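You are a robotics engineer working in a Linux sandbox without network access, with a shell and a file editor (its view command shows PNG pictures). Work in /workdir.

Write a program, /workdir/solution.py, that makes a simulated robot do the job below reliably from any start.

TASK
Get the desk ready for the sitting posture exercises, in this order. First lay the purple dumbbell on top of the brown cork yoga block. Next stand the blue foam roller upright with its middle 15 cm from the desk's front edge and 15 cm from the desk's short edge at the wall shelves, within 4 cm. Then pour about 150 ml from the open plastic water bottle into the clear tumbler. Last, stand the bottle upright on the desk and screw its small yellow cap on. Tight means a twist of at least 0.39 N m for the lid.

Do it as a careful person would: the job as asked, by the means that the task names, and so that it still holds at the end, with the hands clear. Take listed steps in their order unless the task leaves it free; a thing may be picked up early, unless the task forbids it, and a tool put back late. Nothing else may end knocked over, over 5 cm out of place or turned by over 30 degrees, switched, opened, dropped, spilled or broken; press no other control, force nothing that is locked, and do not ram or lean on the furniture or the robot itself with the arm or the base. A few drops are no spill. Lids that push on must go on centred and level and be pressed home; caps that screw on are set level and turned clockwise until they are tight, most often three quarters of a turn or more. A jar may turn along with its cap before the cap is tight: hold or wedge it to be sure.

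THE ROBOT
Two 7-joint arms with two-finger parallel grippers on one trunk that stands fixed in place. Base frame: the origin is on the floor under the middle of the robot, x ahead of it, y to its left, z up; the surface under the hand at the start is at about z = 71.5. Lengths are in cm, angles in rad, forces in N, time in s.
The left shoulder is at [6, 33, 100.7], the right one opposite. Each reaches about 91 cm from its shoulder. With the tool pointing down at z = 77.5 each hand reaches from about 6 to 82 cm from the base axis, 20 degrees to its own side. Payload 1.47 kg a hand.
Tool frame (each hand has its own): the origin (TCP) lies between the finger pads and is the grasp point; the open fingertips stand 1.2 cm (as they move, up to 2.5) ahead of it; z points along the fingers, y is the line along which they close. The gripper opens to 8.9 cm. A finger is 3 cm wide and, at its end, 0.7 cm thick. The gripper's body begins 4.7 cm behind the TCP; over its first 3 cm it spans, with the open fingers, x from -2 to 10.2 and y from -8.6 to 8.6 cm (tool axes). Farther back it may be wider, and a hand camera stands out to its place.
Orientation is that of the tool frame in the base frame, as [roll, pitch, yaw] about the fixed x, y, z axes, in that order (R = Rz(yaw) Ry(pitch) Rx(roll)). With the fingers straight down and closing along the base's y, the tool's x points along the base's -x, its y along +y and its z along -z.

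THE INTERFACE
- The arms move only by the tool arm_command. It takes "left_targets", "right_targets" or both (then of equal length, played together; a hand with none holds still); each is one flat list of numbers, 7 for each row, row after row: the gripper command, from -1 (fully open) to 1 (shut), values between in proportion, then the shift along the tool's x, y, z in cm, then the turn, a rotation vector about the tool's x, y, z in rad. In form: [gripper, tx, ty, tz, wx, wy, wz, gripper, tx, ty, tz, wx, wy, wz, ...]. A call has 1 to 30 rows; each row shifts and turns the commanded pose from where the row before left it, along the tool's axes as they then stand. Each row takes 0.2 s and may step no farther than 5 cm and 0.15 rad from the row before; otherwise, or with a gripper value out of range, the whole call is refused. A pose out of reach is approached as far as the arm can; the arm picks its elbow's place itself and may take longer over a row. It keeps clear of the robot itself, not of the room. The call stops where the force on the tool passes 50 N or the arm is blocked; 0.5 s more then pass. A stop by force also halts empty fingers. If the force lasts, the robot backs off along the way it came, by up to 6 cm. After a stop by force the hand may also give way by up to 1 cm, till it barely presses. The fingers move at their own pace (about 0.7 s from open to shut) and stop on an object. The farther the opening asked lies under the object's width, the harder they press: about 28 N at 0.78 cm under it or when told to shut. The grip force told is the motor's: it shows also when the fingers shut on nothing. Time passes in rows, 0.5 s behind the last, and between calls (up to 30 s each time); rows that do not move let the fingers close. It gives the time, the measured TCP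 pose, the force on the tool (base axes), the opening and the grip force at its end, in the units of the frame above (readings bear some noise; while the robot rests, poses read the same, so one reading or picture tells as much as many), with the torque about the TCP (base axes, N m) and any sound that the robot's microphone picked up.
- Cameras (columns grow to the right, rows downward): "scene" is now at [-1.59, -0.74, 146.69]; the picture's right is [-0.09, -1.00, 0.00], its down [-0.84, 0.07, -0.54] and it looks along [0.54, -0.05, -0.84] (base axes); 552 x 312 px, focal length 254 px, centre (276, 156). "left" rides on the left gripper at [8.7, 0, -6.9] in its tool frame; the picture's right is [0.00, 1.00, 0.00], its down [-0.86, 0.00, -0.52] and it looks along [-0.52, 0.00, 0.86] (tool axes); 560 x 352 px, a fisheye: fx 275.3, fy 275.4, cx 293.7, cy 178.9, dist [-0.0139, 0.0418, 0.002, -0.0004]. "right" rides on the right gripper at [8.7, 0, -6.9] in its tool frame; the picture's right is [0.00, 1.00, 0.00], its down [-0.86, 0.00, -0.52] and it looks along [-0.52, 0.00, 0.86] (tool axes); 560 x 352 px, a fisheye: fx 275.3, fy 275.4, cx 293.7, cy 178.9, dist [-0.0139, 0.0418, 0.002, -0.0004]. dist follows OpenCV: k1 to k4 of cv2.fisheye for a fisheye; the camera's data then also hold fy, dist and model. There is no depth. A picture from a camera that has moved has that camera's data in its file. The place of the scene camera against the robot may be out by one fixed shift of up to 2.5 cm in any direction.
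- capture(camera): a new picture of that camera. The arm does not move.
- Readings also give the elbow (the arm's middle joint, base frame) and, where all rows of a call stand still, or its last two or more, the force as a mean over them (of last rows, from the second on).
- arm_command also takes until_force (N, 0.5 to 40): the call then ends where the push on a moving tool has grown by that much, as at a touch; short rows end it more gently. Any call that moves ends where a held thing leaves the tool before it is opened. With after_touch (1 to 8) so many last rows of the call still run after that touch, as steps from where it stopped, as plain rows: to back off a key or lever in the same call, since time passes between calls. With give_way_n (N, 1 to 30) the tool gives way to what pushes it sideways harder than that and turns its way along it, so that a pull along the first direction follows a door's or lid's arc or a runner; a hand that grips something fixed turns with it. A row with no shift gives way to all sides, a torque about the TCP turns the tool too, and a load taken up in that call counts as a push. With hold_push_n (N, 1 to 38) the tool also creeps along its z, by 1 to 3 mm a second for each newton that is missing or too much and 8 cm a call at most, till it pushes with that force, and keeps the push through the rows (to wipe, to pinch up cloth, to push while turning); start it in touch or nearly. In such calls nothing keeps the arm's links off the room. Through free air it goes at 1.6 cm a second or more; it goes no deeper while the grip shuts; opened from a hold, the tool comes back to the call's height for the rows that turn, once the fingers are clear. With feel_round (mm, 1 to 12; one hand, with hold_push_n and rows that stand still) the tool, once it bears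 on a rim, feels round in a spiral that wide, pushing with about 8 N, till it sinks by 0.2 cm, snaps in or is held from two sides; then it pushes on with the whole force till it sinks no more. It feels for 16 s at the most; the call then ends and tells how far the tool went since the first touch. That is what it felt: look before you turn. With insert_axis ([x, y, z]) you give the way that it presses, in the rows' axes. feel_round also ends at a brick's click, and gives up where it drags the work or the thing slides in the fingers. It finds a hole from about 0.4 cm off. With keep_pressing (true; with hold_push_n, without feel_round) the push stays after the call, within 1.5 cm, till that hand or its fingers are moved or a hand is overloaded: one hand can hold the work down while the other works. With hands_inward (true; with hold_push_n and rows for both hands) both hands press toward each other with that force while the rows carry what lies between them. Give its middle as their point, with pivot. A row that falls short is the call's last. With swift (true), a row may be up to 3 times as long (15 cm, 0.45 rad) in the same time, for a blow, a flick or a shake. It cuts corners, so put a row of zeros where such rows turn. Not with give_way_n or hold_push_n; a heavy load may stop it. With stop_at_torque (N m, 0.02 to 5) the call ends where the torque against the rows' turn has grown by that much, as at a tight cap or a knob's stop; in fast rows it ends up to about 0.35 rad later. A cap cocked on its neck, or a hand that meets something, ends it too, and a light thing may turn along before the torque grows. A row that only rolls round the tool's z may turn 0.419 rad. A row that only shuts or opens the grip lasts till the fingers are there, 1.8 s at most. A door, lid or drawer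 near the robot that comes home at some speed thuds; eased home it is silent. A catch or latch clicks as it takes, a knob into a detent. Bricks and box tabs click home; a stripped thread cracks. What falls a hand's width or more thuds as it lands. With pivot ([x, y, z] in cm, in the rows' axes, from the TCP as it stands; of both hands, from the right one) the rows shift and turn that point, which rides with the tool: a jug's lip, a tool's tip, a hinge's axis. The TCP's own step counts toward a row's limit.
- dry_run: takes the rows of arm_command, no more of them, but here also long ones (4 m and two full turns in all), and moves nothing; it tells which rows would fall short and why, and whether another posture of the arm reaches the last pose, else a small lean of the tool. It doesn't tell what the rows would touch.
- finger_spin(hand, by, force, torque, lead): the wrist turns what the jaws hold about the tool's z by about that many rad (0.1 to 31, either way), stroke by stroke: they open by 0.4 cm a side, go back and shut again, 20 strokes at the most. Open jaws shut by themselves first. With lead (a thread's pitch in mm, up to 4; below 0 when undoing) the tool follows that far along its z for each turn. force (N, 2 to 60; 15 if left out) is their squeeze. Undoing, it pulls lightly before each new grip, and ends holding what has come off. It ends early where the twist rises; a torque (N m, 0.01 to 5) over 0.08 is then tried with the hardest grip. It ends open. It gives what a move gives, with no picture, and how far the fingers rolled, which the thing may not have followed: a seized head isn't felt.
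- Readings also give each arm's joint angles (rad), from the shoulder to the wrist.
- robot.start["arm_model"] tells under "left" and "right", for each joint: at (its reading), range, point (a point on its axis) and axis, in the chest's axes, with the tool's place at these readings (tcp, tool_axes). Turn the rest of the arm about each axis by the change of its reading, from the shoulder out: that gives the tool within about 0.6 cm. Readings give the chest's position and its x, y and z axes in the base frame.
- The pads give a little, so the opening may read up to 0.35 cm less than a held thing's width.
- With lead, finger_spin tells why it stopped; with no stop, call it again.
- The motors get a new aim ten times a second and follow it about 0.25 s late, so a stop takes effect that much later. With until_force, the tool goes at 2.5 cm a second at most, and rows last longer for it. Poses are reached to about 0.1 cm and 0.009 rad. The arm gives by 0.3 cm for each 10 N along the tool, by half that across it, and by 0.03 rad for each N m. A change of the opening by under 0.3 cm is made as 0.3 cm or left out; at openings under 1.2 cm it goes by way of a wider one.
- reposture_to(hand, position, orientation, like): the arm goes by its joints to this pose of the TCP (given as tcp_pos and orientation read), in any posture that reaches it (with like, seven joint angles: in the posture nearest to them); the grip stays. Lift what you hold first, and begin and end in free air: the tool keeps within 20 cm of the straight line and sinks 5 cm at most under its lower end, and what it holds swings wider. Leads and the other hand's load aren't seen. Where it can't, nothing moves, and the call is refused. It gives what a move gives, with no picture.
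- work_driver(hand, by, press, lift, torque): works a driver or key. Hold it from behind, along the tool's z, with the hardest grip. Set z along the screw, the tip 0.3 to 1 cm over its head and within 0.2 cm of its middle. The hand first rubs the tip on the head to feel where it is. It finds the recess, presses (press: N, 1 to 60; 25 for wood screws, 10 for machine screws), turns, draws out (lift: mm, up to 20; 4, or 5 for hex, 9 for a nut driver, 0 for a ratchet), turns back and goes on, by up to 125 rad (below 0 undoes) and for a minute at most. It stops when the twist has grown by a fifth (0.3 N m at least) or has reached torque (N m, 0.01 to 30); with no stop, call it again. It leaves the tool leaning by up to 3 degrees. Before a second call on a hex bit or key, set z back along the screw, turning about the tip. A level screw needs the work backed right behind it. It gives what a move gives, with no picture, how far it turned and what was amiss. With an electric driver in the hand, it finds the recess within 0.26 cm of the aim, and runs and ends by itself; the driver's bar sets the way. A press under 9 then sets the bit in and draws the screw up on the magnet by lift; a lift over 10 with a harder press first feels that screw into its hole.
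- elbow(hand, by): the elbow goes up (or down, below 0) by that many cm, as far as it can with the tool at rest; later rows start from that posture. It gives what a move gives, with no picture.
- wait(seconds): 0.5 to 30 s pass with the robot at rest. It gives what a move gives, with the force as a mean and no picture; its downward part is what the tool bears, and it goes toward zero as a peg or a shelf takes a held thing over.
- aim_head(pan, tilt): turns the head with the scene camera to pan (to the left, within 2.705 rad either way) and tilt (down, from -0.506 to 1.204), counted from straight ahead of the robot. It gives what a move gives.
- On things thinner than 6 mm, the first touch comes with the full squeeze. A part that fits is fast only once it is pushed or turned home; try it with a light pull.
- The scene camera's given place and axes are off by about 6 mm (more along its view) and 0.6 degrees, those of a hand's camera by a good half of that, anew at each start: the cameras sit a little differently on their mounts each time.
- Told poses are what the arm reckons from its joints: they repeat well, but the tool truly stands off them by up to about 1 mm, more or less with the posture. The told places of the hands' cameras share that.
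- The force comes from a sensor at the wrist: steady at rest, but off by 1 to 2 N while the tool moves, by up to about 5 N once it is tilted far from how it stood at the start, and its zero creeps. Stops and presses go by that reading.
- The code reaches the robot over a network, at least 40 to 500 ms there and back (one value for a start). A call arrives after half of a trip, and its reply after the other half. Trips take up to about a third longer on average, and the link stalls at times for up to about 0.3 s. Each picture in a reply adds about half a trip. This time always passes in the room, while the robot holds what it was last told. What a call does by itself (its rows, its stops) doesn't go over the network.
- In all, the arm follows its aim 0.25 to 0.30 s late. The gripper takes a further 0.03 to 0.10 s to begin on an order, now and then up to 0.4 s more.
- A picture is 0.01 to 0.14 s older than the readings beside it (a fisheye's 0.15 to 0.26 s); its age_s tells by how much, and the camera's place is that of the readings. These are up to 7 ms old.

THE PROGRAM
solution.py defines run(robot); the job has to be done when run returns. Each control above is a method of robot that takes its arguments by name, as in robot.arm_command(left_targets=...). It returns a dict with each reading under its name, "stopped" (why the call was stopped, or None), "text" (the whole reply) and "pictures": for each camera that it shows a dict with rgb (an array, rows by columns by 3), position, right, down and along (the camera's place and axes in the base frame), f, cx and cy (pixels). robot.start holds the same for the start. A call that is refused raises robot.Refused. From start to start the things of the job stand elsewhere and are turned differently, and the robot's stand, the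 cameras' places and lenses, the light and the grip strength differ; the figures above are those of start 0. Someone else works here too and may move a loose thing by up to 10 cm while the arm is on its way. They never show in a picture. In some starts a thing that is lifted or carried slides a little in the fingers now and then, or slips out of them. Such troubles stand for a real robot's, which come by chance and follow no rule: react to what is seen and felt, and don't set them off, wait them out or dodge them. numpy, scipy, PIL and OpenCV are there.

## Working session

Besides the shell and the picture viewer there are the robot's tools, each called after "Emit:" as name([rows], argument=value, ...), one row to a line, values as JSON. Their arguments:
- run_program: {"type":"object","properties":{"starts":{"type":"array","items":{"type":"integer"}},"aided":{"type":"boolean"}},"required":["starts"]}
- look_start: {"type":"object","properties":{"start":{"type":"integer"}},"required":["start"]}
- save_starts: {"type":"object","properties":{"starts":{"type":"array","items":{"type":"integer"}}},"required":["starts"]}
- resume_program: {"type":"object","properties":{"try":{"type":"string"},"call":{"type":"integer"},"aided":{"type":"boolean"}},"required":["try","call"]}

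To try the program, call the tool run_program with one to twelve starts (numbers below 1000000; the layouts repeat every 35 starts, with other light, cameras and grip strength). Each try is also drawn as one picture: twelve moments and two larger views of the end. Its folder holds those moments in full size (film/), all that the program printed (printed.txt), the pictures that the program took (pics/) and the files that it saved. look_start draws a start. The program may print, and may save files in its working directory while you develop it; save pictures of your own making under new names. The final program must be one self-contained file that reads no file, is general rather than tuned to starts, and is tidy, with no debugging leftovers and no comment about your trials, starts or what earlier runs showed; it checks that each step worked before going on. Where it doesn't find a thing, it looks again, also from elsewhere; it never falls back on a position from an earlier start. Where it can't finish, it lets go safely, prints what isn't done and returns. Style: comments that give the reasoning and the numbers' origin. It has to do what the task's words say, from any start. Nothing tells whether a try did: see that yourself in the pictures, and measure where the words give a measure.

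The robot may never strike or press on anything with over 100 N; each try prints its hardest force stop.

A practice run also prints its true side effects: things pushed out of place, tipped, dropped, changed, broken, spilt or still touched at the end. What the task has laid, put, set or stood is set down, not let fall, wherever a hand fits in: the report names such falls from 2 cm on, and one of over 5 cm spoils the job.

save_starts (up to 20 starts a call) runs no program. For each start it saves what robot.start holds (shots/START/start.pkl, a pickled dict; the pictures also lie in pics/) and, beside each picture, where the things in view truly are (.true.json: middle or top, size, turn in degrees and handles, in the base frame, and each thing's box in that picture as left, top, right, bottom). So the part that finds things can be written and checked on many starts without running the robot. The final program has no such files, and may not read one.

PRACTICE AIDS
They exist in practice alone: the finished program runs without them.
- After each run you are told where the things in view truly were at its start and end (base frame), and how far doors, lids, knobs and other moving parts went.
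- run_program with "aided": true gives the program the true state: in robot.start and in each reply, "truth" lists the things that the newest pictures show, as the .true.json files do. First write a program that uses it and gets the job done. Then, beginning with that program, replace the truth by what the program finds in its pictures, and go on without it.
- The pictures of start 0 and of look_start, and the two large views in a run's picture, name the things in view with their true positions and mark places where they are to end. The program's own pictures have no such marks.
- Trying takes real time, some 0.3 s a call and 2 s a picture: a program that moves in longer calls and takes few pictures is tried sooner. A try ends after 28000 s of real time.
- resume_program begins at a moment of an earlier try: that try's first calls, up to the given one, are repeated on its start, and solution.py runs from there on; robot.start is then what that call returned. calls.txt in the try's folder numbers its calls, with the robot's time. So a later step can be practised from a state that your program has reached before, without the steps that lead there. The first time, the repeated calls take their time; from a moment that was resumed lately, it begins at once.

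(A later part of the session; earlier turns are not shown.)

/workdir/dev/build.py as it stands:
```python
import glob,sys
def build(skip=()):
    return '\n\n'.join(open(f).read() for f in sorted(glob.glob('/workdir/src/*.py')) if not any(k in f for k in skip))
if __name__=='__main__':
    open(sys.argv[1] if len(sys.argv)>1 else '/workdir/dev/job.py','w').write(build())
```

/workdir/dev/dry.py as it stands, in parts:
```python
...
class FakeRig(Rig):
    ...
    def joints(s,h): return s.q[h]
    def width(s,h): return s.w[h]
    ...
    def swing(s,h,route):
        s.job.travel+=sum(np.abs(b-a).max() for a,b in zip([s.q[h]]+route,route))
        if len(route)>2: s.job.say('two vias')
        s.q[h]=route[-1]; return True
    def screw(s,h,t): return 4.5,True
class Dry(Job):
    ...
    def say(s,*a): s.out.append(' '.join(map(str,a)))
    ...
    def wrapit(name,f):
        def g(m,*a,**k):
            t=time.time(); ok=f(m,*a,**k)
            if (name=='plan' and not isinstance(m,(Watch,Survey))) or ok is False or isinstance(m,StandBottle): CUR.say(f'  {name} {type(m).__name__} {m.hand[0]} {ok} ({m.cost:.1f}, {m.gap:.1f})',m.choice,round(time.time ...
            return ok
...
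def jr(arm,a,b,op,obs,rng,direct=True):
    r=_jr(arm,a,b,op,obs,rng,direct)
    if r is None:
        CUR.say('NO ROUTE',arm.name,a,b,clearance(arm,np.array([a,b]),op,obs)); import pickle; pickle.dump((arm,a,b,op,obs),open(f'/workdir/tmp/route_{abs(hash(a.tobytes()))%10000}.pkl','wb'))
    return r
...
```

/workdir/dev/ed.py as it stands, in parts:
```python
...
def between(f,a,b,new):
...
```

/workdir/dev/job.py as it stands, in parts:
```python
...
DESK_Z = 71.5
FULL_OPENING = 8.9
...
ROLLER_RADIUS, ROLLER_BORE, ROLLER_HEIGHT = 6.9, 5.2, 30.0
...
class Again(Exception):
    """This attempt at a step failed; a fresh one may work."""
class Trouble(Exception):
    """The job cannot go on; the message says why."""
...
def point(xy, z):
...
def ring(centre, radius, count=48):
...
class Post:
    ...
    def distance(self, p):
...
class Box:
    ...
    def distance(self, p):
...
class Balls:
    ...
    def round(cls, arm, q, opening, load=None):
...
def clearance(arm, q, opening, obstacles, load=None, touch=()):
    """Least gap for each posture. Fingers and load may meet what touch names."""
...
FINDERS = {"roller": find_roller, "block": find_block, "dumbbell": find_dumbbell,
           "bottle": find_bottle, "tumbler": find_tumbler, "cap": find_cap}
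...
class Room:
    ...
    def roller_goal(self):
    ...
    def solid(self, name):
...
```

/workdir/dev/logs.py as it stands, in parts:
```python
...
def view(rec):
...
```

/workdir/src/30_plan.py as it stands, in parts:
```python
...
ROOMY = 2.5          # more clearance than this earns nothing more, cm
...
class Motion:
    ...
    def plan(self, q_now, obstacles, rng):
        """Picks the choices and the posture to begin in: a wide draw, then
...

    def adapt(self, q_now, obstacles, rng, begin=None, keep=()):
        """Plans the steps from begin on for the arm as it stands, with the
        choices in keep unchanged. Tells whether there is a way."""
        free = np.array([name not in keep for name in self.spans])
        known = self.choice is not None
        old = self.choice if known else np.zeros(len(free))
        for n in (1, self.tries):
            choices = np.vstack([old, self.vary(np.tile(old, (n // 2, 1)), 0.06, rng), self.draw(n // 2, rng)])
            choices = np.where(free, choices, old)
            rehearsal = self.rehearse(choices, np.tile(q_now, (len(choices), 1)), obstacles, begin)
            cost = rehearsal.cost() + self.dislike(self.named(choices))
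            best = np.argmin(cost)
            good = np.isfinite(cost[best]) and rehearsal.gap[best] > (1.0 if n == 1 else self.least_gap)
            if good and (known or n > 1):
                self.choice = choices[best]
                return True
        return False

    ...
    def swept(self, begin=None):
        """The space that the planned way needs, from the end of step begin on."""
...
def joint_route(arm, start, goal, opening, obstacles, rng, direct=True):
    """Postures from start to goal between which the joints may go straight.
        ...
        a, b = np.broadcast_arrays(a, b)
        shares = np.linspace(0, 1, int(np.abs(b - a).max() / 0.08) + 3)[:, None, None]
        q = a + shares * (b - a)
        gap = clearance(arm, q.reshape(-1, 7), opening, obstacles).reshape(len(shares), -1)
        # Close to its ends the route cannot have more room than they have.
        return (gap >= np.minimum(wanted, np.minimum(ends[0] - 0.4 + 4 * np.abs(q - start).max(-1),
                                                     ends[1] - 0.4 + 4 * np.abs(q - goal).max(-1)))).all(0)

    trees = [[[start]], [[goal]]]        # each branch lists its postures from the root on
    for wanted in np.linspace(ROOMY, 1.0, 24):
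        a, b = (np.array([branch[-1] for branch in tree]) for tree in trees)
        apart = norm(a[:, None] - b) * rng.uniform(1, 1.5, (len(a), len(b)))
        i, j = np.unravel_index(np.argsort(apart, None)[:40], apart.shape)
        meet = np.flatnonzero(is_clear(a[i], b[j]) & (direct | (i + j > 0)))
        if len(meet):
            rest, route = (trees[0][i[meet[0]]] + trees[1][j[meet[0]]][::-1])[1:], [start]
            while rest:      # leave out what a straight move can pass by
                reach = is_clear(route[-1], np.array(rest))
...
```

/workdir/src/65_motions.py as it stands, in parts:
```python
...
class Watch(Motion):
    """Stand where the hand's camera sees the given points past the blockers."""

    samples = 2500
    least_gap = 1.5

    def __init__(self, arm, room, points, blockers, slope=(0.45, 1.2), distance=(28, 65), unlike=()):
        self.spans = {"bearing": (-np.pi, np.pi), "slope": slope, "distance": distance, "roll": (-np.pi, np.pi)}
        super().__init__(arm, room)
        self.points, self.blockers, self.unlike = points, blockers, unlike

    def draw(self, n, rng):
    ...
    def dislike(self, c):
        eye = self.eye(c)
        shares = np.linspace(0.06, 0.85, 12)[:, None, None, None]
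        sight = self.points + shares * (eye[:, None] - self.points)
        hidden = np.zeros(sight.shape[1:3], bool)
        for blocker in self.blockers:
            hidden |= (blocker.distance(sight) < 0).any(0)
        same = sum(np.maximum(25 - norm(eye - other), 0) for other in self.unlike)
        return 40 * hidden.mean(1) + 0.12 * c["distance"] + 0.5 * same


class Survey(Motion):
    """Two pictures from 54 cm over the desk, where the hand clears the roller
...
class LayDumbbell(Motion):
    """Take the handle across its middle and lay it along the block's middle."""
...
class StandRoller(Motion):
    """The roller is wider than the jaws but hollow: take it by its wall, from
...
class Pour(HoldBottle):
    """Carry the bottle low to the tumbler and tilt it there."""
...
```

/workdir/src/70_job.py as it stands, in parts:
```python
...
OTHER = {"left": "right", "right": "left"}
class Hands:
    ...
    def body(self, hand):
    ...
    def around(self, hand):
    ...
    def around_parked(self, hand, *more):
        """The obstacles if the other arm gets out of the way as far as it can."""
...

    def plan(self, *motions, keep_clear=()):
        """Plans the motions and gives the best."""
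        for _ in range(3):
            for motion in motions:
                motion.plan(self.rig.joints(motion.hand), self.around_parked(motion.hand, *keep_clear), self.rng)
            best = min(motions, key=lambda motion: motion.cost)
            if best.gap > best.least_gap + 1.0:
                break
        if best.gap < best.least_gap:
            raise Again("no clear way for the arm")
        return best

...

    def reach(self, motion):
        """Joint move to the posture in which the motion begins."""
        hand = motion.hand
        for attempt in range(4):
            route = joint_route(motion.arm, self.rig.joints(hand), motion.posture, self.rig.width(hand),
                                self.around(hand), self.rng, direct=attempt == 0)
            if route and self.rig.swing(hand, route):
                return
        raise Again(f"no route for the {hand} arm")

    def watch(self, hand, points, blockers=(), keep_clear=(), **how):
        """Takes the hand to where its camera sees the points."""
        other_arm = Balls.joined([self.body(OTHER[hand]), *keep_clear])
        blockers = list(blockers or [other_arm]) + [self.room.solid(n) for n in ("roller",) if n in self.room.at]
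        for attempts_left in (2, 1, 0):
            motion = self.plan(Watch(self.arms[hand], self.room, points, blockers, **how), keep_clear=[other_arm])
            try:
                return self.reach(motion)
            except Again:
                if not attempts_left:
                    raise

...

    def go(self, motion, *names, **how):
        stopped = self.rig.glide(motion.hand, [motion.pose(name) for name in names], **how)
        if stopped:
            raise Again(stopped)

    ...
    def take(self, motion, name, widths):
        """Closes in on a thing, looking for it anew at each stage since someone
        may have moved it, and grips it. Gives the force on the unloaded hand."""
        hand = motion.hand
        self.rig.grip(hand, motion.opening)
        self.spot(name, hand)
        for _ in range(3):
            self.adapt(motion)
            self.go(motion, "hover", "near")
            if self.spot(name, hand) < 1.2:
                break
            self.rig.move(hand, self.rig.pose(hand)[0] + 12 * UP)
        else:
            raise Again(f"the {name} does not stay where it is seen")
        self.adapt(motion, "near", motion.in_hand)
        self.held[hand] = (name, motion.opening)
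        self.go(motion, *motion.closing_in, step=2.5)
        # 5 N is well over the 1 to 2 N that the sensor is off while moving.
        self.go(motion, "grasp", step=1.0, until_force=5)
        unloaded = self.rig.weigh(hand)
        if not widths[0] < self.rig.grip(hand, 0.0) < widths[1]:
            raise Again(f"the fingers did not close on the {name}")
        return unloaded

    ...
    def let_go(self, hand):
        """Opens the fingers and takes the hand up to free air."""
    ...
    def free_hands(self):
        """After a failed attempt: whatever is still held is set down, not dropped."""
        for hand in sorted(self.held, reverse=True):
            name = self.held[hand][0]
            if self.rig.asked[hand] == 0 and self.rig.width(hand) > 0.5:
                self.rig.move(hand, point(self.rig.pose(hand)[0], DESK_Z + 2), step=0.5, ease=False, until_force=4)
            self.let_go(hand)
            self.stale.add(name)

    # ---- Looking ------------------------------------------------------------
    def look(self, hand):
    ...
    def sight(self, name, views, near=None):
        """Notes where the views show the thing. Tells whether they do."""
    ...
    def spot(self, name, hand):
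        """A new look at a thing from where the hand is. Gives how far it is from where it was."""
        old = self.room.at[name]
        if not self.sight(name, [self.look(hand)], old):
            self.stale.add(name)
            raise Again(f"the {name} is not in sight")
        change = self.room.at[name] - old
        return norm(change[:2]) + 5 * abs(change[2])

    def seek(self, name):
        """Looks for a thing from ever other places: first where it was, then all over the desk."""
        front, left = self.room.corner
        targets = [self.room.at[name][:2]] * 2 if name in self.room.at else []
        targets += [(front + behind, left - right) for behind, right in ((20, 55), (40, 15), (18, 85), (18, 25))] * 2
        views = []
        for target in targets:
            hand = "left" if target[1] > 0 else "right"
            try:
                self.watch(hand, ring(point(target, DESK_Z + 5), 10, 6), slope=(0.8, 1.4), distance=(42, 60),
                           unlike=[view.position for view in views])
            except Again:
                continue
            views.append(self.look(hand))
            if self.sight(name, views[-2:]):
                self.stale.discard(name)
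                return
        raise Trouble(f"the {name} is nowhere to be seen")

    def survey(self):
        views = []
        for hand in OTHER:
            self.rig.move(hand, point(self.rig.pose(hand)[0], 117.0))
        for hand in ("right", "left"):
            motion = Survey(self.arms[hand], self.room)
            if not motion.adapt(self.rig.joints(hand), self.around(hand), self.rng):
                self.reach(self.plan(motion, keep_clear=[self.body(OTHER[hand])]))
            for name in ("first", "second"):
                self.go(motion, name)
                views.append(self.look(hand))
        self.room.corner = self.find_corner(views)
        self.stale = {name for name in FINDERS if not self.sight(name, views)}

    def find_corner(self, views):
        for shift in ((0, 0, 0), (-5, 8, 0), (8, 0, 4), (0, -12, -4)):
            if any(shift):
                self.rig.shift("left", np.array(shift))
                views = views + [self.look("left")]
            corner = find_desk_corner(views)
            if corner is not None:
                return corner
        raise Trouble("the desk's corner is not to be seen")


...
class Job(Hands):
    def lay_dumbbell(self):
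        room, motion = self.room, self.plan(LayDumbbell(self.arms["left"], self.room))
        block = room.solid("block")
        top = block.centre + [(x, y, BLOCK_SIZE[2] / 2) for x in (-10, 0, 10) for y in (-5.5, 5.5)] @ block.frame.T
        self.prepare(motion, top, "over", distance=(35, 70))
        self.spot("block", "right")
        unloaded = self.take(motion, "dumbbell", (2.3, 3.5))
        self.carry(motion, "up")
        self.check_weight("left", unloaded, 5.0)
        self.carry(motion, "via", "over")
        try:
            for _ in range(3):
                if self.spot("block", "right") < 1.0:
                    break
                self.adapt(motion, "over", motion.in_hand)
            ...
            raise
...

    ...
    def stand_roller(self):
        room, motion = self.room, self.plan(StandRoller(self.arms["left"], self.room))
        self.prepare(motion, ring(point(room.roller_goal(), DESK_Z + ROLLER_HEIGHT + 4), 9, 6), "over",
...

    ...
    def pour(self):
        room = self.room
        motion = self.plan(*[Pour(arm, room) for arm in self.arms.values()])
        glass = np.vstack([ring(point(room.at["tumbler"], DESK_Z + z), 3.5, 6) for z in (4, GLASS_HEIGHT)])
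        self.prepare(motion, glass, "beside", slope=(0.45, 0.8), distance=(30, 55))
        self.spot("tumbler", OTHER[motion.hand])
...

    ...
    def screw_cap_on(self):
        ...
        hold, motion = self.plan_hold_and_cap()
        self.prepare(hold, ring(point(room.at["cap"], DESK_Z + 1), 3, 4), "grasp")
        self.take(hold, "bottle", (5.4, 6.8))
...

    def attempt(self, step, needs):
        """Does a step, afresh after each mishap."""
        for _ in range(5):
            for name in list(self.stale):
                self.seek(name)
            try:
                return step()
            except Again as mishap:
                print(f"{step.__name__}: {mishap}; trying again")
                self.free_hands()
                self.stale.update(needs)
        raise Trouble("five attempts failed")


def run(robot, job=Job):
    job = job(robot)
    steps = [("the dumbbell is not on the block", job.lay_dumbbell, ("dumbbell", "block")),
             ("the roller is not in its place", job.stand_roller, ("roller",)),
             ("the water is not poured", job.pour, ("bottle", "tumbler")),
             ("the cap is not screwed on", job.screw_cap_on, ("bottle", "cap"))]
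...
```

```bash
cd /workdir; python3 - <<'E'
import sys; sys.path.insert(0,'dev'); from ed import *
P='src/30_plan.py'; M='src/65_motions.py'; Jb='src/70_job.py'
sub(P,'''    trees = [[[start]]''','''    if ends[1] < -1.0:
        return None
    trees = [[[start]]''')
sub(P,'np.linspace(ROOMY, 1.0, 24)','np.linspace(ROOMY, 1.0, 30)')
between(Jb,'    def plan(self, *motions','    def adapt','''    def plan(self, motion, keep_clear=()):
        obstacles = self.around_parked(motion.hand, *keep_clear)
        for _ in range(3):
            motion.plan(self.rig.joints(motion.hand), obstacles, self.rng)
            if motion.gap > motion.least_gap + 1.0:
                break
        if motion.gap < motion.least_gap:
            raise Again(f"no clear way for the {motion.hand} arm")
        return motion

''')
between(Jb,'    def reach(self, motion):','    def go(self','''    def route(self, motion, other=None, direct=True):
        """To the motion's first posture; with other, once the other arm is at that one's."""
        hand, obstacles = motion.hand, self.around(motion.hand)
        if other:
            obstacles["other arm"] = Balls.round(other.arm, other.posture, FULL_OPENING)
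        return joint_route(motion.arm, self.rig.joints(hand), motion.posture, self.rig.width(hand),
                           obstacles, self.rng, direct)

    def reach(self, motion, route=None):
        """Joint move to the posture in which the motion begins. The controller may refuse a route; then try another."""
        for attempt in range(4):
            route = route if route and not attempt else self.route(motion, direct=not attempt)
            if route and self.rig.swing(motion.hand, route):
                return
        raise Again(f"no route for the {motion.hand} arm")

    def prepare(self, motions, points, during, **how):
        """Picks one of the motions together with a post for the other hand, from
        where that sees the points from that step on, and takes both arms there."""
        pairs = []
        for motion in motions:
            try:
                if motion.posture is None:
                    self.plan(motion)
                watch = Watch(self.arms[OTHER[motion.hand]], self.room, points, motion.swept(during), **how)
                pairs.append((motion, self.plan(watch, [motion.swept()])))
            except Again:
                continue
        for pair in sorted(pairs, key=lambda pair: pair[0].cost + 0.6 * pair[1].cost):
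            for first, second in (pair, pair[::-1]):
                route = self.route(first)
                next_route = route and self.route(second, first)
                if next_route:
                    self.reach(first, route)
                    self.reach(second, next_route)
                    return pair[0]
        raise Again("no way for the arms past each other")

''')
between(Jb,'            try:\n                self.watch(hand, ring(point(target','            except Again','''            watch = Watch(self.arms[hand], self.room, ring(point(target, DESK_Z + 5), 10, 6), self.body(OTHER[hand]),
                          (0.8, 1.4), (42, 60), [view.position for view in views])
            try:
                self.reach(self.plan(watch, [self.body(OTHER[hand])]))
''')
between(Jb,'    def survey(self):','    def find_corner','''    def survey(self):
        """Both hands look the desk over, and end well apart."""
        views, turns = [], ["right", "left"]
        for hand in turns:
            motion = Survey(self.arms[hand], self.room)
            try:
                if not motion.adapt(self.rig.joints(hand), self.around(hand), self.rng):
                    self.reach(self.plan(motion, [self.body(OTHER[hand])]))
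                for name in ("first", "second"):
                    self.go(motion, name)
                    views.append(self.look(hand))
            except Again:
                if len(turns) < 4:       # the other arm may be in the way: that one first
                    turns.append(hand)
        if self.room.corner is None:
            self.room.corner = self.find_corner(views)
        self.stale = {name for name in FINDERS if not self.sight(name, views)}

''')
sub(Jb,'room, motion = self.room, self.plan(LayDumbbell(self.arms["left"], self.room))\n        block = room.solid("block")','room, block = self.room, self.room.solid("block")')
sub(Jb,'self.prepare(motion, top, "over", distance=(35, 70))','motion = self.prepare([LayDumbbell(self.arms["left"], room)], top, "over", distance=(35, 70))')
between(Jb,'        room, motion = self.room, self.plan(StandRoller','        unloaded','''        room = self.room
        over_goal = ring(point(room.roller_goal(), DESK_Z + ROLLER_HEIGHT + 4), 9, 6)
        motion = self.prepare([StandRoller(self.arms["left"], room)], over_goal, "over", slope=(0.1, 1.0), distance=(45, 85))
''')
sub(Jb,'        motion = self.plan(*[Pour(arm, room) for arm in self.arms.values()])\n','')
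sub(Jb,'self.prepare(motion, glass, "beside", slope=(0.45, 0.8), distance=(30, 55))','motion = self.prepare([Pour(arm, room) for arm in self.arms.values()], glass, "beside",\n                              slope=(0.45, 0.8), distance=(28, 50))')
sub(Jb,'self.prepare(hold, ring','self.prepare([hold], ring')
between(Jb,'    def attempt(','def run(','''    def attempt(self, step, needs):
        """Does a step, afresh after each mishap."""
        for _ in range(5):
            for name in self.stale.intersection(needs):
                self.seek(name)
            try:
                return step()
            except Again as mishap:
                print(f"{step.__name__}: {mishap}; trying again")
                self.free_hands()
                self.survey()
        raise Trouble("five attempts failed")


''')
sub(Jb,'''("dumbbell", "block")),''','''FINDERS),''')
sub(Jb,'job.pour, ("bottle", "tumbler"))','job.pour, ("bottle", "tumbler", "cap"))')
sub(Jb,'''            self.let_go(hand)
            self.stale.add(name)
''','''            self.let_go(hand)
''')
sub(Jb,'''            name = self.held[hand][0]
            if self.rig.asked''','''            if self.rig.asked''')
sub(Jb,'''            self.stale.add(name)
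            raise Again(f"the {name} is not in sight")''','''            raise Again(f"the {name} is not in sight")''')
sub(M,'''    """Stand where the hand's camera sees the given points past the blockers."""''','''    """Stand where the hand's camera sees the points past the other arm and the roller."""''')
sub(M,'points, blockers, slope','points, other_arm, slope')
sub(M,'''        self.points, self.blockers, self.unlike = points, blockers, unlike
''','''        self.points, self.other_arm, self.unlike = points, other_arm, unlike
''')
sub(M,'''        for blocker in self.blockers:
''','''        for blocker in [self.other_arm] + [self.room.solid(name) for name in self.room.at if name == "roller"]:
''')
sub(M,'''        return 40 * hidden.mean(1) + 0.12 * c["distance"] + 0.5 * same''','''        crowded = np.maximum(15 - self.other_arm.distance(eye), 0)
        return 40 * hidden.mean(1) + 0.12 * c["distance"] + 0.5 * same + 0.3 * crowded''')
sub('dev/dry.py',"not isinstance(m,(Watch,Survey))","not isinstance(m,(Survey))")
sub('dev/dry.py',"    if r is None:","    if r is None and clearance(arm,b[None],op,obs)[0]>-1:")
sub('dev/dry.py',"        if len(route)>2: s.job.say('two vias')\n","")
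E
python3 dev/build.py; rm tmp/route_*; cd dev; (OMP_NUM_THREADS=1 timeout 1500 python3 dry.py all > ../tmp/dry.txt 2>&1 &) ; sleep 570; grep -E "==|NO R|SHORT" ../tmp/dry.txt | cut -c1-150 | head -150
```

```text
== 0 None 37s travel 12 bottle [ 44.39 -13.07]: The job is done.
== 1 None 53s travel 13 bottle [ 47.46 -13.84]: The job is done.
== 2 None 39s travel 16 bottle [ 46.68 -14.09]: The job is done.
== 3 None 41s travel 12 bottle [ 44.95 -17.25]: The job is done.
== 4 None 76s travel 15 bottle [ 31.78 -25.01]: screw_cap_on: the arms have no room to cap the bottle; trying again | screw_cap_on: the arms have no r
== 5 None 38s travel 9 bottle [ 49.96 -15.95]: The job is done.
== 6 None 41s travel 14 bottle [ 46.12 -15.91]: The job is done.
== 7 None 39s travel 15 bottle [ 47.58 -10.46]: The job is done.
== 9 None 46s travel 18 bottle [ 49.35 -21.21]: The job is done.
== 10 None 41s travel 14 bottle [45.41 -8.2 ]: The job is done.
== 11 None 55s travel 12 bottle [ 43.8  -23.77]: The job is done.
== 12 None 41s travel 15 bottle [ 38.23 -16.07]: The job is done.
== 13 None 40s travel 16 bottle [ 42.65 -19.66]: The job is done.
== 15 None 41s travel 20 bottle [ 40.13 -24.51]: The job is done.
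== 16 None 38s travel 18 bottle [ 48.49 -16.79]: The job is done.
== 17 None 41s travel 15 bottle [ 45.42 -12.87]: The job is done.
== 18 None 39s travel 13 bottle [ 47.41 -21.11]: The job is done.
== 19 None 61s travel 18 bottle [32.31 -0.18]: The job is done.
== 20 None 39s travel 10 bottle [ 46.92 -14.37]: The job is done.
== 21 None 40s travel 16 bottle [ 47.08 -21.05]: The job is done.
== 22 None 42s travel 13 bottle [ 44.5  -15.35]: The job is done.
== 23 None 40s travel 21 bottle [ 41.39 -12.5 ]: The job is done.
== 24 None 40s travel 17 bottle [ 51.89 -15.27]: The job is done.
== 25 None 44s travel 20 bottle [ 46.46 -17.94]: The job is done.
== 26 None 42s travel 16 bottle [ 47.32 -20.21]: The job is done.
```

```bash
cd /workdir; ls -la . dev src tmp | head -120; wc -l src/*.py; cat tmp/dry.txt | tail -50
```

```text
.:
total 40
drwxr-xr-x  9 agent agent 4096 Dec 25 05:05 .
drwxr-xr-x 22 root  root  4096 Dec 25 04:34 ..
drwxr-xr-x  3 agent agent 4096 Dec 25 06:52 dev
drwxr-xr-x  2 agent agent 4096 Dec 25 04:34 pics
drwxr-xr-x 15 agent agent 4096 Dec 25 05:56 runs
drwxr-xr-x 37 agent agent 4096 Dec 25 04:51 shots
-rw-r--r--  1 agent agent  103 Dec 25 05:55 solution.py
drwxr-xr-x  2 agent agent 4096 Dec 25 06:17 src
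drwxr-xr-x  3 agent agent 4096 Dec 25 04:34 start0
drwxr-xr-x  2 agent agent 4096 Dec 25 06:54 tmp

dev:
total 208
drwxr-xr-x 3 agent agent  4096 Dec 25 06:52 .
drwxr-xr-x 9 agent agent  4096 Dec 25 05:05 ..
drwxr-xr-x 2 agent agent  4096 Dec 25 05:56 __pycache__
-rw-r--r-- 1 agent agent  4128 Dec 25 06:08 aided.py
-rw-r--r-- 1 agent agent  2058 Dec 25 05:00 armview.py
-rw-r--r-- 1 agent agent  3325 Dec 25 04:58 base.py
-rw-r--r-- 1 agent agent   268 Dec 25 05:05 build.py
-rw-r--r-- 1 agent agent  2186 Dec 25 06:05 colstat.py
-rw-r--r-- 1 agent agent  1478 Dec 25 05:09 dbg.py
-rw-r--r-- 1 agent agent  4603 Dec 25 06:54 dry.py
-rw-r--r-- 1 agent agent   277 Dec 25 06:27 ed.py
-rw-r--r-- 1 agent agent  3611 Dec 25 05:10 exp_pour.py
-rw-r--r-- 1 agent agent 86279 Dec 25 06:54 job.py
-rw-r--r-- 1 agent agent  1161 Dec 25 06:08 logs.py
-rw-r--r-- 1 agent agent   411 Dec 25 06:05 lv.py
-rw-r--r-- 1 agent agent   891 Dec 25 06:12 lv2.py
-rw-r--r-- 1 agent agent   874 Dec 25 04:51 mont.py
-rw-r--r-- 1 agent agent  2291 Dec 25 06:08 pt.py
-rw-r--r-- 1 agent agent   824 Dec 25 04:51 summ.py
-rw-r--r-- 1 agent agent  1967 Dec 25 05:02 t1.py
-rw-r--r-- 1 agent agent   749 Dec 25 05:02 t2.py
-rw-r--r-- 1 agent agent   694 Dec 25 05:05 t3.py
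-rw-r--r-- 1 agent agent  1373 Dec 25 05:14 t4.py
-rw-r--r-- 1 agent agent  2346 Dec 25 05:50 t5.py
-rw-r--r-- 1 agent agent   593 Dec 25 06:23 t6.py
-rw-r--r-- 1 agent agent   750 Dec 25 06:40 t7.py
-rw-r--r-- 1 agent agent   597 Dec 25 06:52 t8.py
-rw-r--r-- 1 agent agent   540 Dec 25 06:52 t9.py
-rw-r--r-- 1 agent agent   961 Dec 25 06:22 why.py

src:
total 120
drwxr-xr-x 2 agent agent  4096 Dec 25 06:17 .
drwxr-xr-x 9 agent agent  4096 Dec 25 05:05 ..
-rw-r--r-- 1 agent agent  1190 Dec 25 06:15 00_head.py
-rw-r--r-- 1 agent agent  2484 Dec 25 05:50 10_geometry.py
-rw-r--r-- 1 agent agent  9751 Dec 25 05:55 20_arm.py
-rw-r--r-- 1 agent agent 10351 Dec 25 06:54 30_plan.py
-rw-r--r-- 1 agent agent  4178 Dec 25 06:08 40_rig.py
-rw-r--r-- 1 agent agent  4161 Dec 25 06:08 50_view.py
-rw-r--r-- 1 agent agent 12874 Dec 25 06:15 55_find.py
-rw-r--r-- 1 agent agent  2524 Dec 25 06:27 60_room.py
-rw-r--r-- 1 agent agent 17532 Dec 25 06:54 65_motions.py
-rw-r--r-- 1 agent agent 21216 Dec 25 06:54 70_job.py

tmp:
total 3508
drwxr-xr-x 2 agent agent    4096 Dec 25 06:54 .
drwxr-xr-x 9 agent agent    4096 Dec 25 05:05 ..
-rw-r--r-- 1 agent agent 1193559 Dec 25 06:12 a.png
-rw-r--r-- 1 agent agent 2327846 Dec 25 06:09 b.png
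-rw-r--r-- 1 agent agent       0 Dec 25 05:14 bell.txt
-rw-r--r-- 1 agent agent   43965 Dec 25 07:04 dry.txt
-rw-r--r-- 1 agent agent    8293 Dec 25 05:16 pour.txt
   29 src/00_head.py
   81 src/10_geometry.py
  196 src/20_arm.py
  193 src/30_plan.py
   91 src/40_rig.py
   85 src/50_view.py
  273 src/55_find.py
   53 src/60_room.py
  340 src/65_motions.py
  449 src/70_job.py
 1790 total
  plan Watch r None (4.2, 2.5) [ 2.73  0.99 28.    3.14] 0.4
  plan Watch r None (4.2, 2.5) [ 2.73  0.99 28.    3.14] 0.4
  plan Watch r None (4.1, 2.5) [ 2.73  1.12 28.14 -3.13] 0.4
== 27 None 44s travel 19 bottle [ 41.78 -17.49]: The job is done.
  plan LayDumbbell l None (5.1, 2.2) [  0.8   -0.21   0.55   1.83   0.09  15.71 -11.81   0.26] 3.4
  plan Watch r None (21.8, 2.5) [-1.82  0.45 58.37 -1.12] 0.5
  plan Watch r None (21.8, 2.5) [-1.82  0.45 58.37 -1.12] 0.5
  plan Watch r None (21.8, 2.5) [-1.82  0.45 58.37 -1.12] 0.5
  plan StandRoller l None (1.3, 2.5) [ 0.43 -0.08 -0.02 -0.44 -0.42  0.03  0.05] 3.7
  plan Watch r None (6.2, 2.5) [-2.3   0.41 45.   -2.36] 0.5
  plan Watch r None (6.2, 2.5) [-2.3   0.41 45.   -2.36] 0.5
  plan Watch r None (6.2, 2.5) [-2.3   0.41 45.   -2.36] 0.5
  plan Pour l None (4.5, 1.7) [-1.5   0.44  0.29 -1.37 -3.28  7.36] 6.2
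  plan Watch r None (4.2, 2.5) [-1.23  0.6  28.    0.44] 1.2
  plan Watch r None (4.2, 2.5) [-1.23  0.6  28.    0.44] 1.2
  plan Watch r None (4.2, 2.5) [-1.23  0.6  28.    0.44] 1.1
  plan Pour r None (3.5, 2.0) [1.59 0.47 0.22 1.27 0.68 0.03] 7.8
  plan Watch l None (4.9, 2.5) [ 1.96  0.5  28.    2.5 ] 1.0
  plan Watch l None (4.8, 2.5) [ 1.97  0.46 30.91  2.44] 1.0
  plan Watch l None (4.7, 2.5) [ 1.56  0.49 28.   -2.25] 1.0
  adapt StandBottle r True (inf, -inf) [ 3.33 10.52 -0.73  2.48  1.61] 2.1
  plan HoldBottle l None (3.8, 1.7) [-1.18  0.44] 1.0
  plan PutCapOn r None (2.2, 2.5) [ 0.38 -0.03] 4.5
  plan Watch r None (4.3, 2.5) [-1.86  1.01 28.    3.14] 0.4
  plan Watch r None (4.3, 2.5) [-1.86  1.01 28.    3.14] 0.4
  plan Watch r None (4.2, 2.5) [-1.96  1.06 28.    3.14] 0.4
== 28 None 46s travel 14 bottle [ 42.75 -10.78]: The job is done.
  adapt Survey r False (inf, -inf) None 0.0
  plan LayDumbbell l None (1.4, 2.5) [-0.66 -0.02 -0.12  1.88 -0.01 -0.93 -1.9   0.  ] 5.2
  plan Watch r None (15.1, 2.5) [-2.22  0.53 64.05 -2.27] 0.5
  plan Watch r None (15.1, 2.5) [-2.22  0.53 64.05 -2.27] 0.5
  plan Watch r None (15.1, 2.5) [-2.22  0.53 64.05 -2.27] 0.5
  plan StandRoller l None (1.0, 2.5) [-1.32  0.2  -0.03 -0.16 -1.14 -0.01 -0.  ] 3.6
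  plan Watch r None (15.1, 2.5) [-1.48  0.1  60.29 -0.15] 0.4
  plan Watch r None (13.9, 2.5) [-1.43  0.13 45.    1.92] 0.4
  plan Watch r None (11.2, 2.5) [-2.58  0.11 84.48 -3.14] 0.5
  plan Pour l None (3.0, 1.9) [-1.67  0.46  0.35  1.33  0.24 -3.01] 6.7
  plan Watch r None (4.2, 2.5) [-0.14  0.72 28.    2.09] 1.1
  plan Watch r None (4.2, 2.5) [-0.14  0.72 28.    2.09] 1.0
  plan Watch r None (4.2, 2.5) [-0.14  0.72 28.    2.09] 1.0
  plan Pour r None (2.5, 2.0) [-1.81  0.47 -0.92  1.34 -0.14 -1.82] 7.4
  plan Watch l None (26.5, 2.5) [ 0.63  0.45 47.47 -1.72] 1.0
  plan Watch l None (26.5, 2.5) [ 0.63  0.45 47.47 -1.72] 1.0
  plan Watch l None (26.2, 2.5) [ 0.63  0.45 45.76 -1.96] 0.9
  adapt StandBottle l True (inf, -inf) [11.17  6.62  0.11 -2.64  5.51] 2.2
  plan HoldBottle l None (3.1, 1.5) [-1.17  0.44] 1.1
  plan PutCapOn r None (2.4, 2.5) [ 2.28 -0.63] 4.5
  plan Watch r None (4.0, 2.5) [ 2.35  1.09 28.   -2.86] 0.4
  plan Watch r None (4.0, 2.5) [ 2.29  1.09 28.   -3.06] 0.4
  plan Watch r None (4.0, 2.5) [ 2.29  1.09 28.   -3.06] 0.4
```

```bash
cd /workdir; cat src/00_head.py src/10_geometry.py src/20_arm.py
```

```text
from collections import namedtuple

import cv2
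import numpy as np
from scipy import ndimage, optimize
from scipy.spatial.transform import Rotation

# Given with the robot (cm).
DESK_Z = 71.5
FULL_OPENING = 8.9
CAMERA_IN_TOOL = np.array([8.7, 0.0, -6.9])
CAMERA_LEAN = 0.543          # the hand camera looks this far (rad) toward the fingers' line

# Given with the task.
ROLLER_FROM_EDGES, ROLLER_TOLERANCE = 15.0, 4.0
POUR_ML = 150.0
POUR_LAG = 0.9
CAP_TORQUE = 0.5             # 0.39 N m is tight; the rest covers the wrist sensor's error

# Sizes of the things (cm), measured in the hand cameras' pictures.
BELL_LENGTH, BELL_HEAD_LENGTH, BELL_FLATS, BELL_HANDLE = 16.8, 3.6, 5.2, 2.9
BLOCK_SIZE = np.array([22.8, 12.0, 7.5])
ROLLER_RADIUS, ROLLER_BORE, ROLLER_HEIGHT = 6.9, 5.2, 30.0
BOTTLE_RADIUS, BOTTLE_HEIGHT, BOTTLE_LIP = 3.2, 21.3, 1.25
COLLAR_RADIUS, COLLAR_HEIGHT = 1.55, 19.8      # the yellow ring under the thread
GLASS_RADIUS, GLASS_HEIGHT = 3.95, 9.2
GLASS_BASE, GLASS_BORE = 1.2, (3.2, 3.7)       # its floor; its inner radius there and at the rim
CAP_RADIUS, CAP_HEIGHT = 1.6, 1.3
CAP_SEAT = 20.3              # the cap's lower edge over the desk when it sits on the neck
# ----------------------------------------------------------------------------
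# Geometry helpers. All of them work on single values and on stacks.
# ----------------------------------------------------------------------------

UP = np.array([0.0, 0.0, 1.0])


    """This attempt at a step failed; a fresh one may work."""


class Trouble(Exception):
    """The job cannot go on; the message says why."""


def norm(v):
    return np.linalg.norm(v, axis=-1)


def unit(v):
    v = np.asarray(v, float)
    return v / np.maximum(norm(v), 1e-12)[..., None]


def point(xy, z):
    xy = np.asarray(xy, float)[..., :2]
    shape = np.broadcast_shapes(xy.shape[:-1], np.shape(z))
    return np.concatenate([np.broadcast_to(xy, shape + (2,)),
                           np.broadcast_to(z, shape)[..., None]], -1)


def heading(angle):
    """Level unit vector at that angle from the base's x."""
    return np.stack([np.cos(angle), np.sin(angle), np.zeros_like(angle, float)], -1)


def wrap(angle, period=2 * np.pi):
    return (angle + period / 2) % period - period / 2


def turn(vector):
    """Rotation matrix of a rotation vector."""
    vector = np.asarray(vector, float)
    flat = Rotation.from_rotvec(vector.reshape(-1, 3).copy())
    return flat.as_matrix().reshape(vector.shape + (3,))


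def turn_about(axis, angle):
    return turn(np.asarray(axis, float) * np.asarray(angle, float)[..., None])


def turn_between(a, b):
    """Rotation vector, in base axes, that takes orientation a to b."""
    m = b @ np.swapaxes(a, -1, -2)
    skew = np.stack([m[..., 2, 1] - m[..., 1, 2], m[..., 0, 2] - m[..., 2, 0],
                     m[..., 1, 0] - m[..., 0, 1]], -1)
    angle = np.arctan2(norm(skew), np.trace(m, axis1=-2, axis2=-1) - 1)
    return unit(skew + 1e-12 * UP) * angle[..., None]


def apply(matrix, vector):
    return (matrix @ np.asarray(vector, float)[..., None])[..., 0]


def tool_frame(z, x):
    """Orientation with the fingers along z and the camera's side toward x."""
    z, x = np.broadcast_arrays(unit(z), np.asarray(x, float))
    x = unit(x - z * np.sum(x * z, -1, keepdims=True))
    return np.stack([x, np.cross(z, x), z], -1)


def fingers_down(angle):
    return tool_frame(-UP, heading(angle))


def chain_of_balls(a, b, radius_a, radius_b, count):
    return np.linspace([*a, radius_a], [*b, radius_b], count)


def ring(centre, radius, count=48):
    return centre + radius * heading(np.arange(count) * 2 * np.pi / count)
# ----------------------------------------------------------------------------
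# The arms' kinematics and shape. The controller does not know the room, so
# every motion is played through on this model first.
# ----------------------------------------------------------------------------

# Balls (x, y, z, radius) that cover the right arm, link by link, from the
# shoulder with all joints at zero (stretched upward); the left arm is its
# mirror image. Fitted to the arms' outlines in the cameras' pictures.
LINK_BALLS = [
    chain_of_balls((0, 0, -22), (0, 0, 0), 5.2, 5.5, 4),
    np.array([(0, 9, 0, 5.2), (0, 9, 10, 5.2), (0, 1, 12, 5.2), (0, 0, 21, 4.8)]),
    np.array([(0, 1, 27, 5.5), (5.2, 0, 29.3, 5.5)]),
    np.vstack([chain_of_balls((5.2, -8, 29.3), (-1.5, -8, 38), 4.5, 4.5, 3),
               chain_of_balls((-2.5, -1, 37), (-2.5, 0, 49), 5.0, 4.5, 4)]),
    chain_of_balls((-2.5, -1, 52), (-2.5, -7, 63.5), 4.4, 4.0, 4),
    np.array([(-2.5, 0.5, 63.5, 4.7), (-6.3, 0, 64.5, 4.7), (-10.1, 0, 64, 4.6),
              (-10.1, 0, 68, 4.4), (-10.1, 0, 72, 4.0)]),
]
LINK_SLACK = 1.2     # error of these balls and of the foreseen elbow, cm
HAND_SLACK = 0.4     # the hand's place is known much better
BASE, LINK, BODY, FINGER, LOAD = range(5)      # kinds of balls


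def tip_reach(opening):
    """Fingertips ahead of the TCP: 1.2 cm open, 2.5 cm shut, on an arc between."""
    return 2.5 - 1.3 * (opening / FULL_OPENING) ** 2.6


def hand_balls(opening):
    """Balls in tool axes: the gripper's body with its camera, and its fingers."""
    body = [(8.7, 0, -7, 2.3), (5.5, 0, -10, 1.8), (-4, 0, -10.5, 2.4), (0, 0, -6.7, 2.2)]
    fingers = []
    for side in (-1, 1):
        half, tip = side * opening / 2, tip_reach(opening)
        body += [(0, side * 1.5, -13.5, 3.9), (0, side * 2.2, -10, 3.5), (0, side * 2.5, -6.7, 2.2),
                 (0, half + side * 2.6, tip - 7.6, 1.8)]
        fingers += [(0, half + side * 1.2, tip - 4.6, 1.6), (0, half + side * 0.3, tip - 2.3, 1.4),
                    (0.9, half + side * 0.3, tip - 0.6, 0.7), (-0.9, half + side * 0.3, tip - 0.6, 0.7)]
    return np.array(body), np.array(fingers)


class Arm:
    def __init__(self, name, start):
        self.name = name
        self.side = 1 if name == "left" else -1
        model = start["arm_model"][name]
        chest, axes = np.array(start["chest position"]), np.array(start["chest axes"])
        self.low, self.high = np.array(model["range"]).T
        self.points = np.array(model["point"]) @ axes + chest
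        self.axes = unit(np.array(model["axis"]) @ axes)
        # Turn the told model back to where all joints read zero.
        r, t = self.links(-np.array([model["at"]]))
        self.points, self.axes = apply(r[0], self.points) + t[0], apply(r[0], self.axes)
        self.tcp = r[0, 6] @ (np.array(model["tcp"]) @ axes + chest) + t[0, 6]
        tool = np.array(model["tool_axes"]) @ axes
        self.tool = r[0, 6] @ tool_frame(tool[2], tool[0])
        self.shoulder = self.points[0]
        balls = np.vstack(LINK_BALLS)
        self.ball_link = np.repeat(np.arange(6), [len(b) for b in LINK_BALLS])
        self.ball_centre = self.shoulder + balls[:, :3] * [1, -self.side, 1]
        self.ball_radius = balls[:, 3] + LINK_SLACK

    def links(self, q):
        """Rotation and shift of each link for the postures q (n by 7)."""
        r, t = np.empty((len(q), 7, 3, 3)), np.empty((len(q), 7, 3))
        so_far, shift = np.eye(3), np.zeros(3)
        for i in range(7):
            k = np.cross(np.eye(3), self.axes[i])
            angle = q[:, i, None, None]
            own = np.eye(3) + np.sin(angle) * k + (1 - np.cos(angle)) * (k @ k)
            shift = shift + apply(so_far, self.points[i] - own @ self.points[i])
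            so_far = so_far @ own
            r[:, i], t[:, i] = so_far, shift
        return r, t

    def pose(self, q):
        r, t = self.links(q)
        return r[:, 6] @ self.tcp + t[:, 6], r[:, 6] @ self.tool

    def follow(self, q, place, frame, rounds=2):
        """Least joint motion toward the poses, which is how the controller
        picks the elbow. Also gives the miss, with 1 rad counted as 30 cm."""
        for done in range(rounds + 1):
            r, t = self.links(q)
            tcp = r[:, 6] @ self.tcp + t[:, 6]
            miss = np.hstack([place - tcp, 30 * turn_between(r[:, 6] @ self.tool, frame)])
            if done == rounds:
                return q, norm(miss)
            axes, pivots = apply(r, self.axes), apply(r, self.points) + t
            jt = np.concatenate([np.cross(axes, tcp[:, None] - pivots), 30 * axes], -1)
            step = apply(jt, np.linalg.solve(np.swapaxes(jt, 1, 2) @ jt + 0.3 * np.eye(6),
                                             miss[..., None])[..., 0])
            step /= np.maximum(1, np.abs(step).max(1, keepdims=True) / 0.5)
            q = np.clip(q + step, self.low + 0.08, self.high - 0.08)

    def guess(self, place, frame, rng):
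        """A rough posture for each pose, with a random swivel of elbow and wrist."""
        n = len(place)
        wrist = place - 24.7 * frame[:, :, 2] - self.shoulder
        swivel = rng.uniform(-1.3, 1.3, n)
        return np.stack([-self.side * np.arctan2(wrist[:, 1], wrist[:, 0]) - swivel,
                         np.clip(norm(wrist) / 45 - 0.4, 0.3, 1.3) * rng.choice([-1, 1], n), swivel,
                         np.clip(3.3 - norm(wrist) / 28, 0.6, 2.7), rng.uniform(-2.8, 2.8, n),
                         rng.uniform(0.0, 1.8, n), rng.uniform(-2.5, 2.5, n)], -1)

    def spare(self, q):
        """How far each posture is from the nearest joint limit."""
        return np.minimum(q - self.low, self.high - q).min(1)

    def balls(self, q, opening, load=None):
        """Centres (n by m by 3), radii and kinds of the balls round arm, hand and load."""
        r, t = self.links(q)
        body, fingers = hand_balls(opening)
        hand = np.vstack([body, fingers])
        kinds = ([BASE if link < 2 else LINK for link in self.ball_link]
                 + [BODY] * len(body) + [FINGER] * len(fingers))
        radii = np.concatenate([self.ball_radius, hand[:, 3] + HAND_SLACK])
        in_tool = np.broadcast_to(hand[:, :3], (len(q), len(hand), 3))
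        if load is not None:
            load = np.broadcast_to(load, (len(q),) + load.shape[-2:])
            in_tool = np.concatenate([in_tool, load[..., :3]], 1)
            radii = np.concatenate([radii, load[0, :, 3] + HAND_SLACK])
            kinds += [LOAD] * load.shape[1]
        tcp, frame = r[:, 6] @ self.tcp + t[:, 6], r[:, 6] @ self.tool
        centres = np.concatenate([apply(r[:, self.ball_link], self.ball_centre) + t[:, self.ball_link],
                                  tcp[:, None] + in_tool @ np.swapaxes(frame, 1, 2)], 1)
        return centres.astype(np.float32), radii.astype(np.float32), np.array(kinds)


class Post:
    """An upright cylinder that stands on the floor."""

    def __init__(self, xy, radius, top):
        self.x, self.y, self.radius, self.top = float(xy[0]), float(xy[1]), radius, top

    def distance(self, p):
        out = np.hypot(p[..., 0] - self.x, p[..., 1] - self.y) - self.radius
        return outside_distance(out, p[..., 2] - self.top)


class Box:
    def __init__(self, centre, size, yaw=0.0):
        self.centre, self.half = np.float32(centre), np.float32(size) / 2
        self.frame = np.float32(turn(UP * yaw))

    @classmethod
    def spanning(cls, low, high):
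        return cls((np.array(low) + high) / 2, np.array(high) - low)

    def distance(self, p):
        out = np.abs((p - self.centre) @ self.frame) - self.half
        return outside_distance(outside_distance(out[..., 0], out[..., 1]), out[..., 2])


class Balls:
    def __init__(self, centres, radii):
        self.centres, self.radii = centres, radii

    @classmethod
    def round(cls, arm, q, opening, load=None):
        centres, radii, _ = arm.balls(np.reshape(q, (1, 7)), opening, load)
        return cls(centres[0], radii)

    @classmethod
    def joined(cls, many):
        """One set for all, without the balls that stick out by less than 0.7 cm."""
        kept = many[0]
        for balls in many[1:]:
            new = kept.distance(balls.centres) + balls.radii > 0.7
            kept = cls(np.vstack([kept.centres, balls.centres[new]]), np.hstack([kept.radii, balls.radii[new]]))
        return kept

    def distance(self, p):
        flat, least = np.float32(p).reshape(-1, 3), []
        for part in np.array_split(flat, len(flat) // 2000 + 1):
            square = (part * part).sum(1)[:, None] - 2 * part @ self.centres.T + (self.centres ** 2).sum(1)
            least.append((np.sqrt(np.maximum(square, 0)) - self.radii).min(1))
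        return np.concatenate(least).reshape(p.shape[:-1])


def outside_distance(a, b):
    return np.hypot(np.maximum(a, 0), np.maximum(b, 0)) + np.minimum(np.maximum(a, b), 0)


def clearance(arm, q, opening, obstacles, load=None, touch=()):
    """Least gap for each posture. Fingers and load may meet what touch names."""
    centres, radii, kinds = arm.balls(q, opening, load)
    least = np.full(len(q), 99.0)
    for name, obstacle in obstacles.items():
        # The base and upper arm reach nothing but the other arm.
        use = ((kinds != BASE) | isinstance(obstacle, Balls)) & ((kinds < FINGER) | (name not in touch))
        least = np.minimum(least, (obstacle.distance(centres[:, use]) - radii[use]).min(1))
    # The hand against its own arm's base and upper arm.
    near, far = kinds == BASE, (kinds >= BODY) | (np.arange(len(kinds)) >= np.sum(arm.ball_link < 4))
    own = norm(centres[:, near, None] - centres[:, None, far]) - radii[near, None] - radii[far]
    return np.minimum(least, own.min((1, 2)) + 1.0)
```

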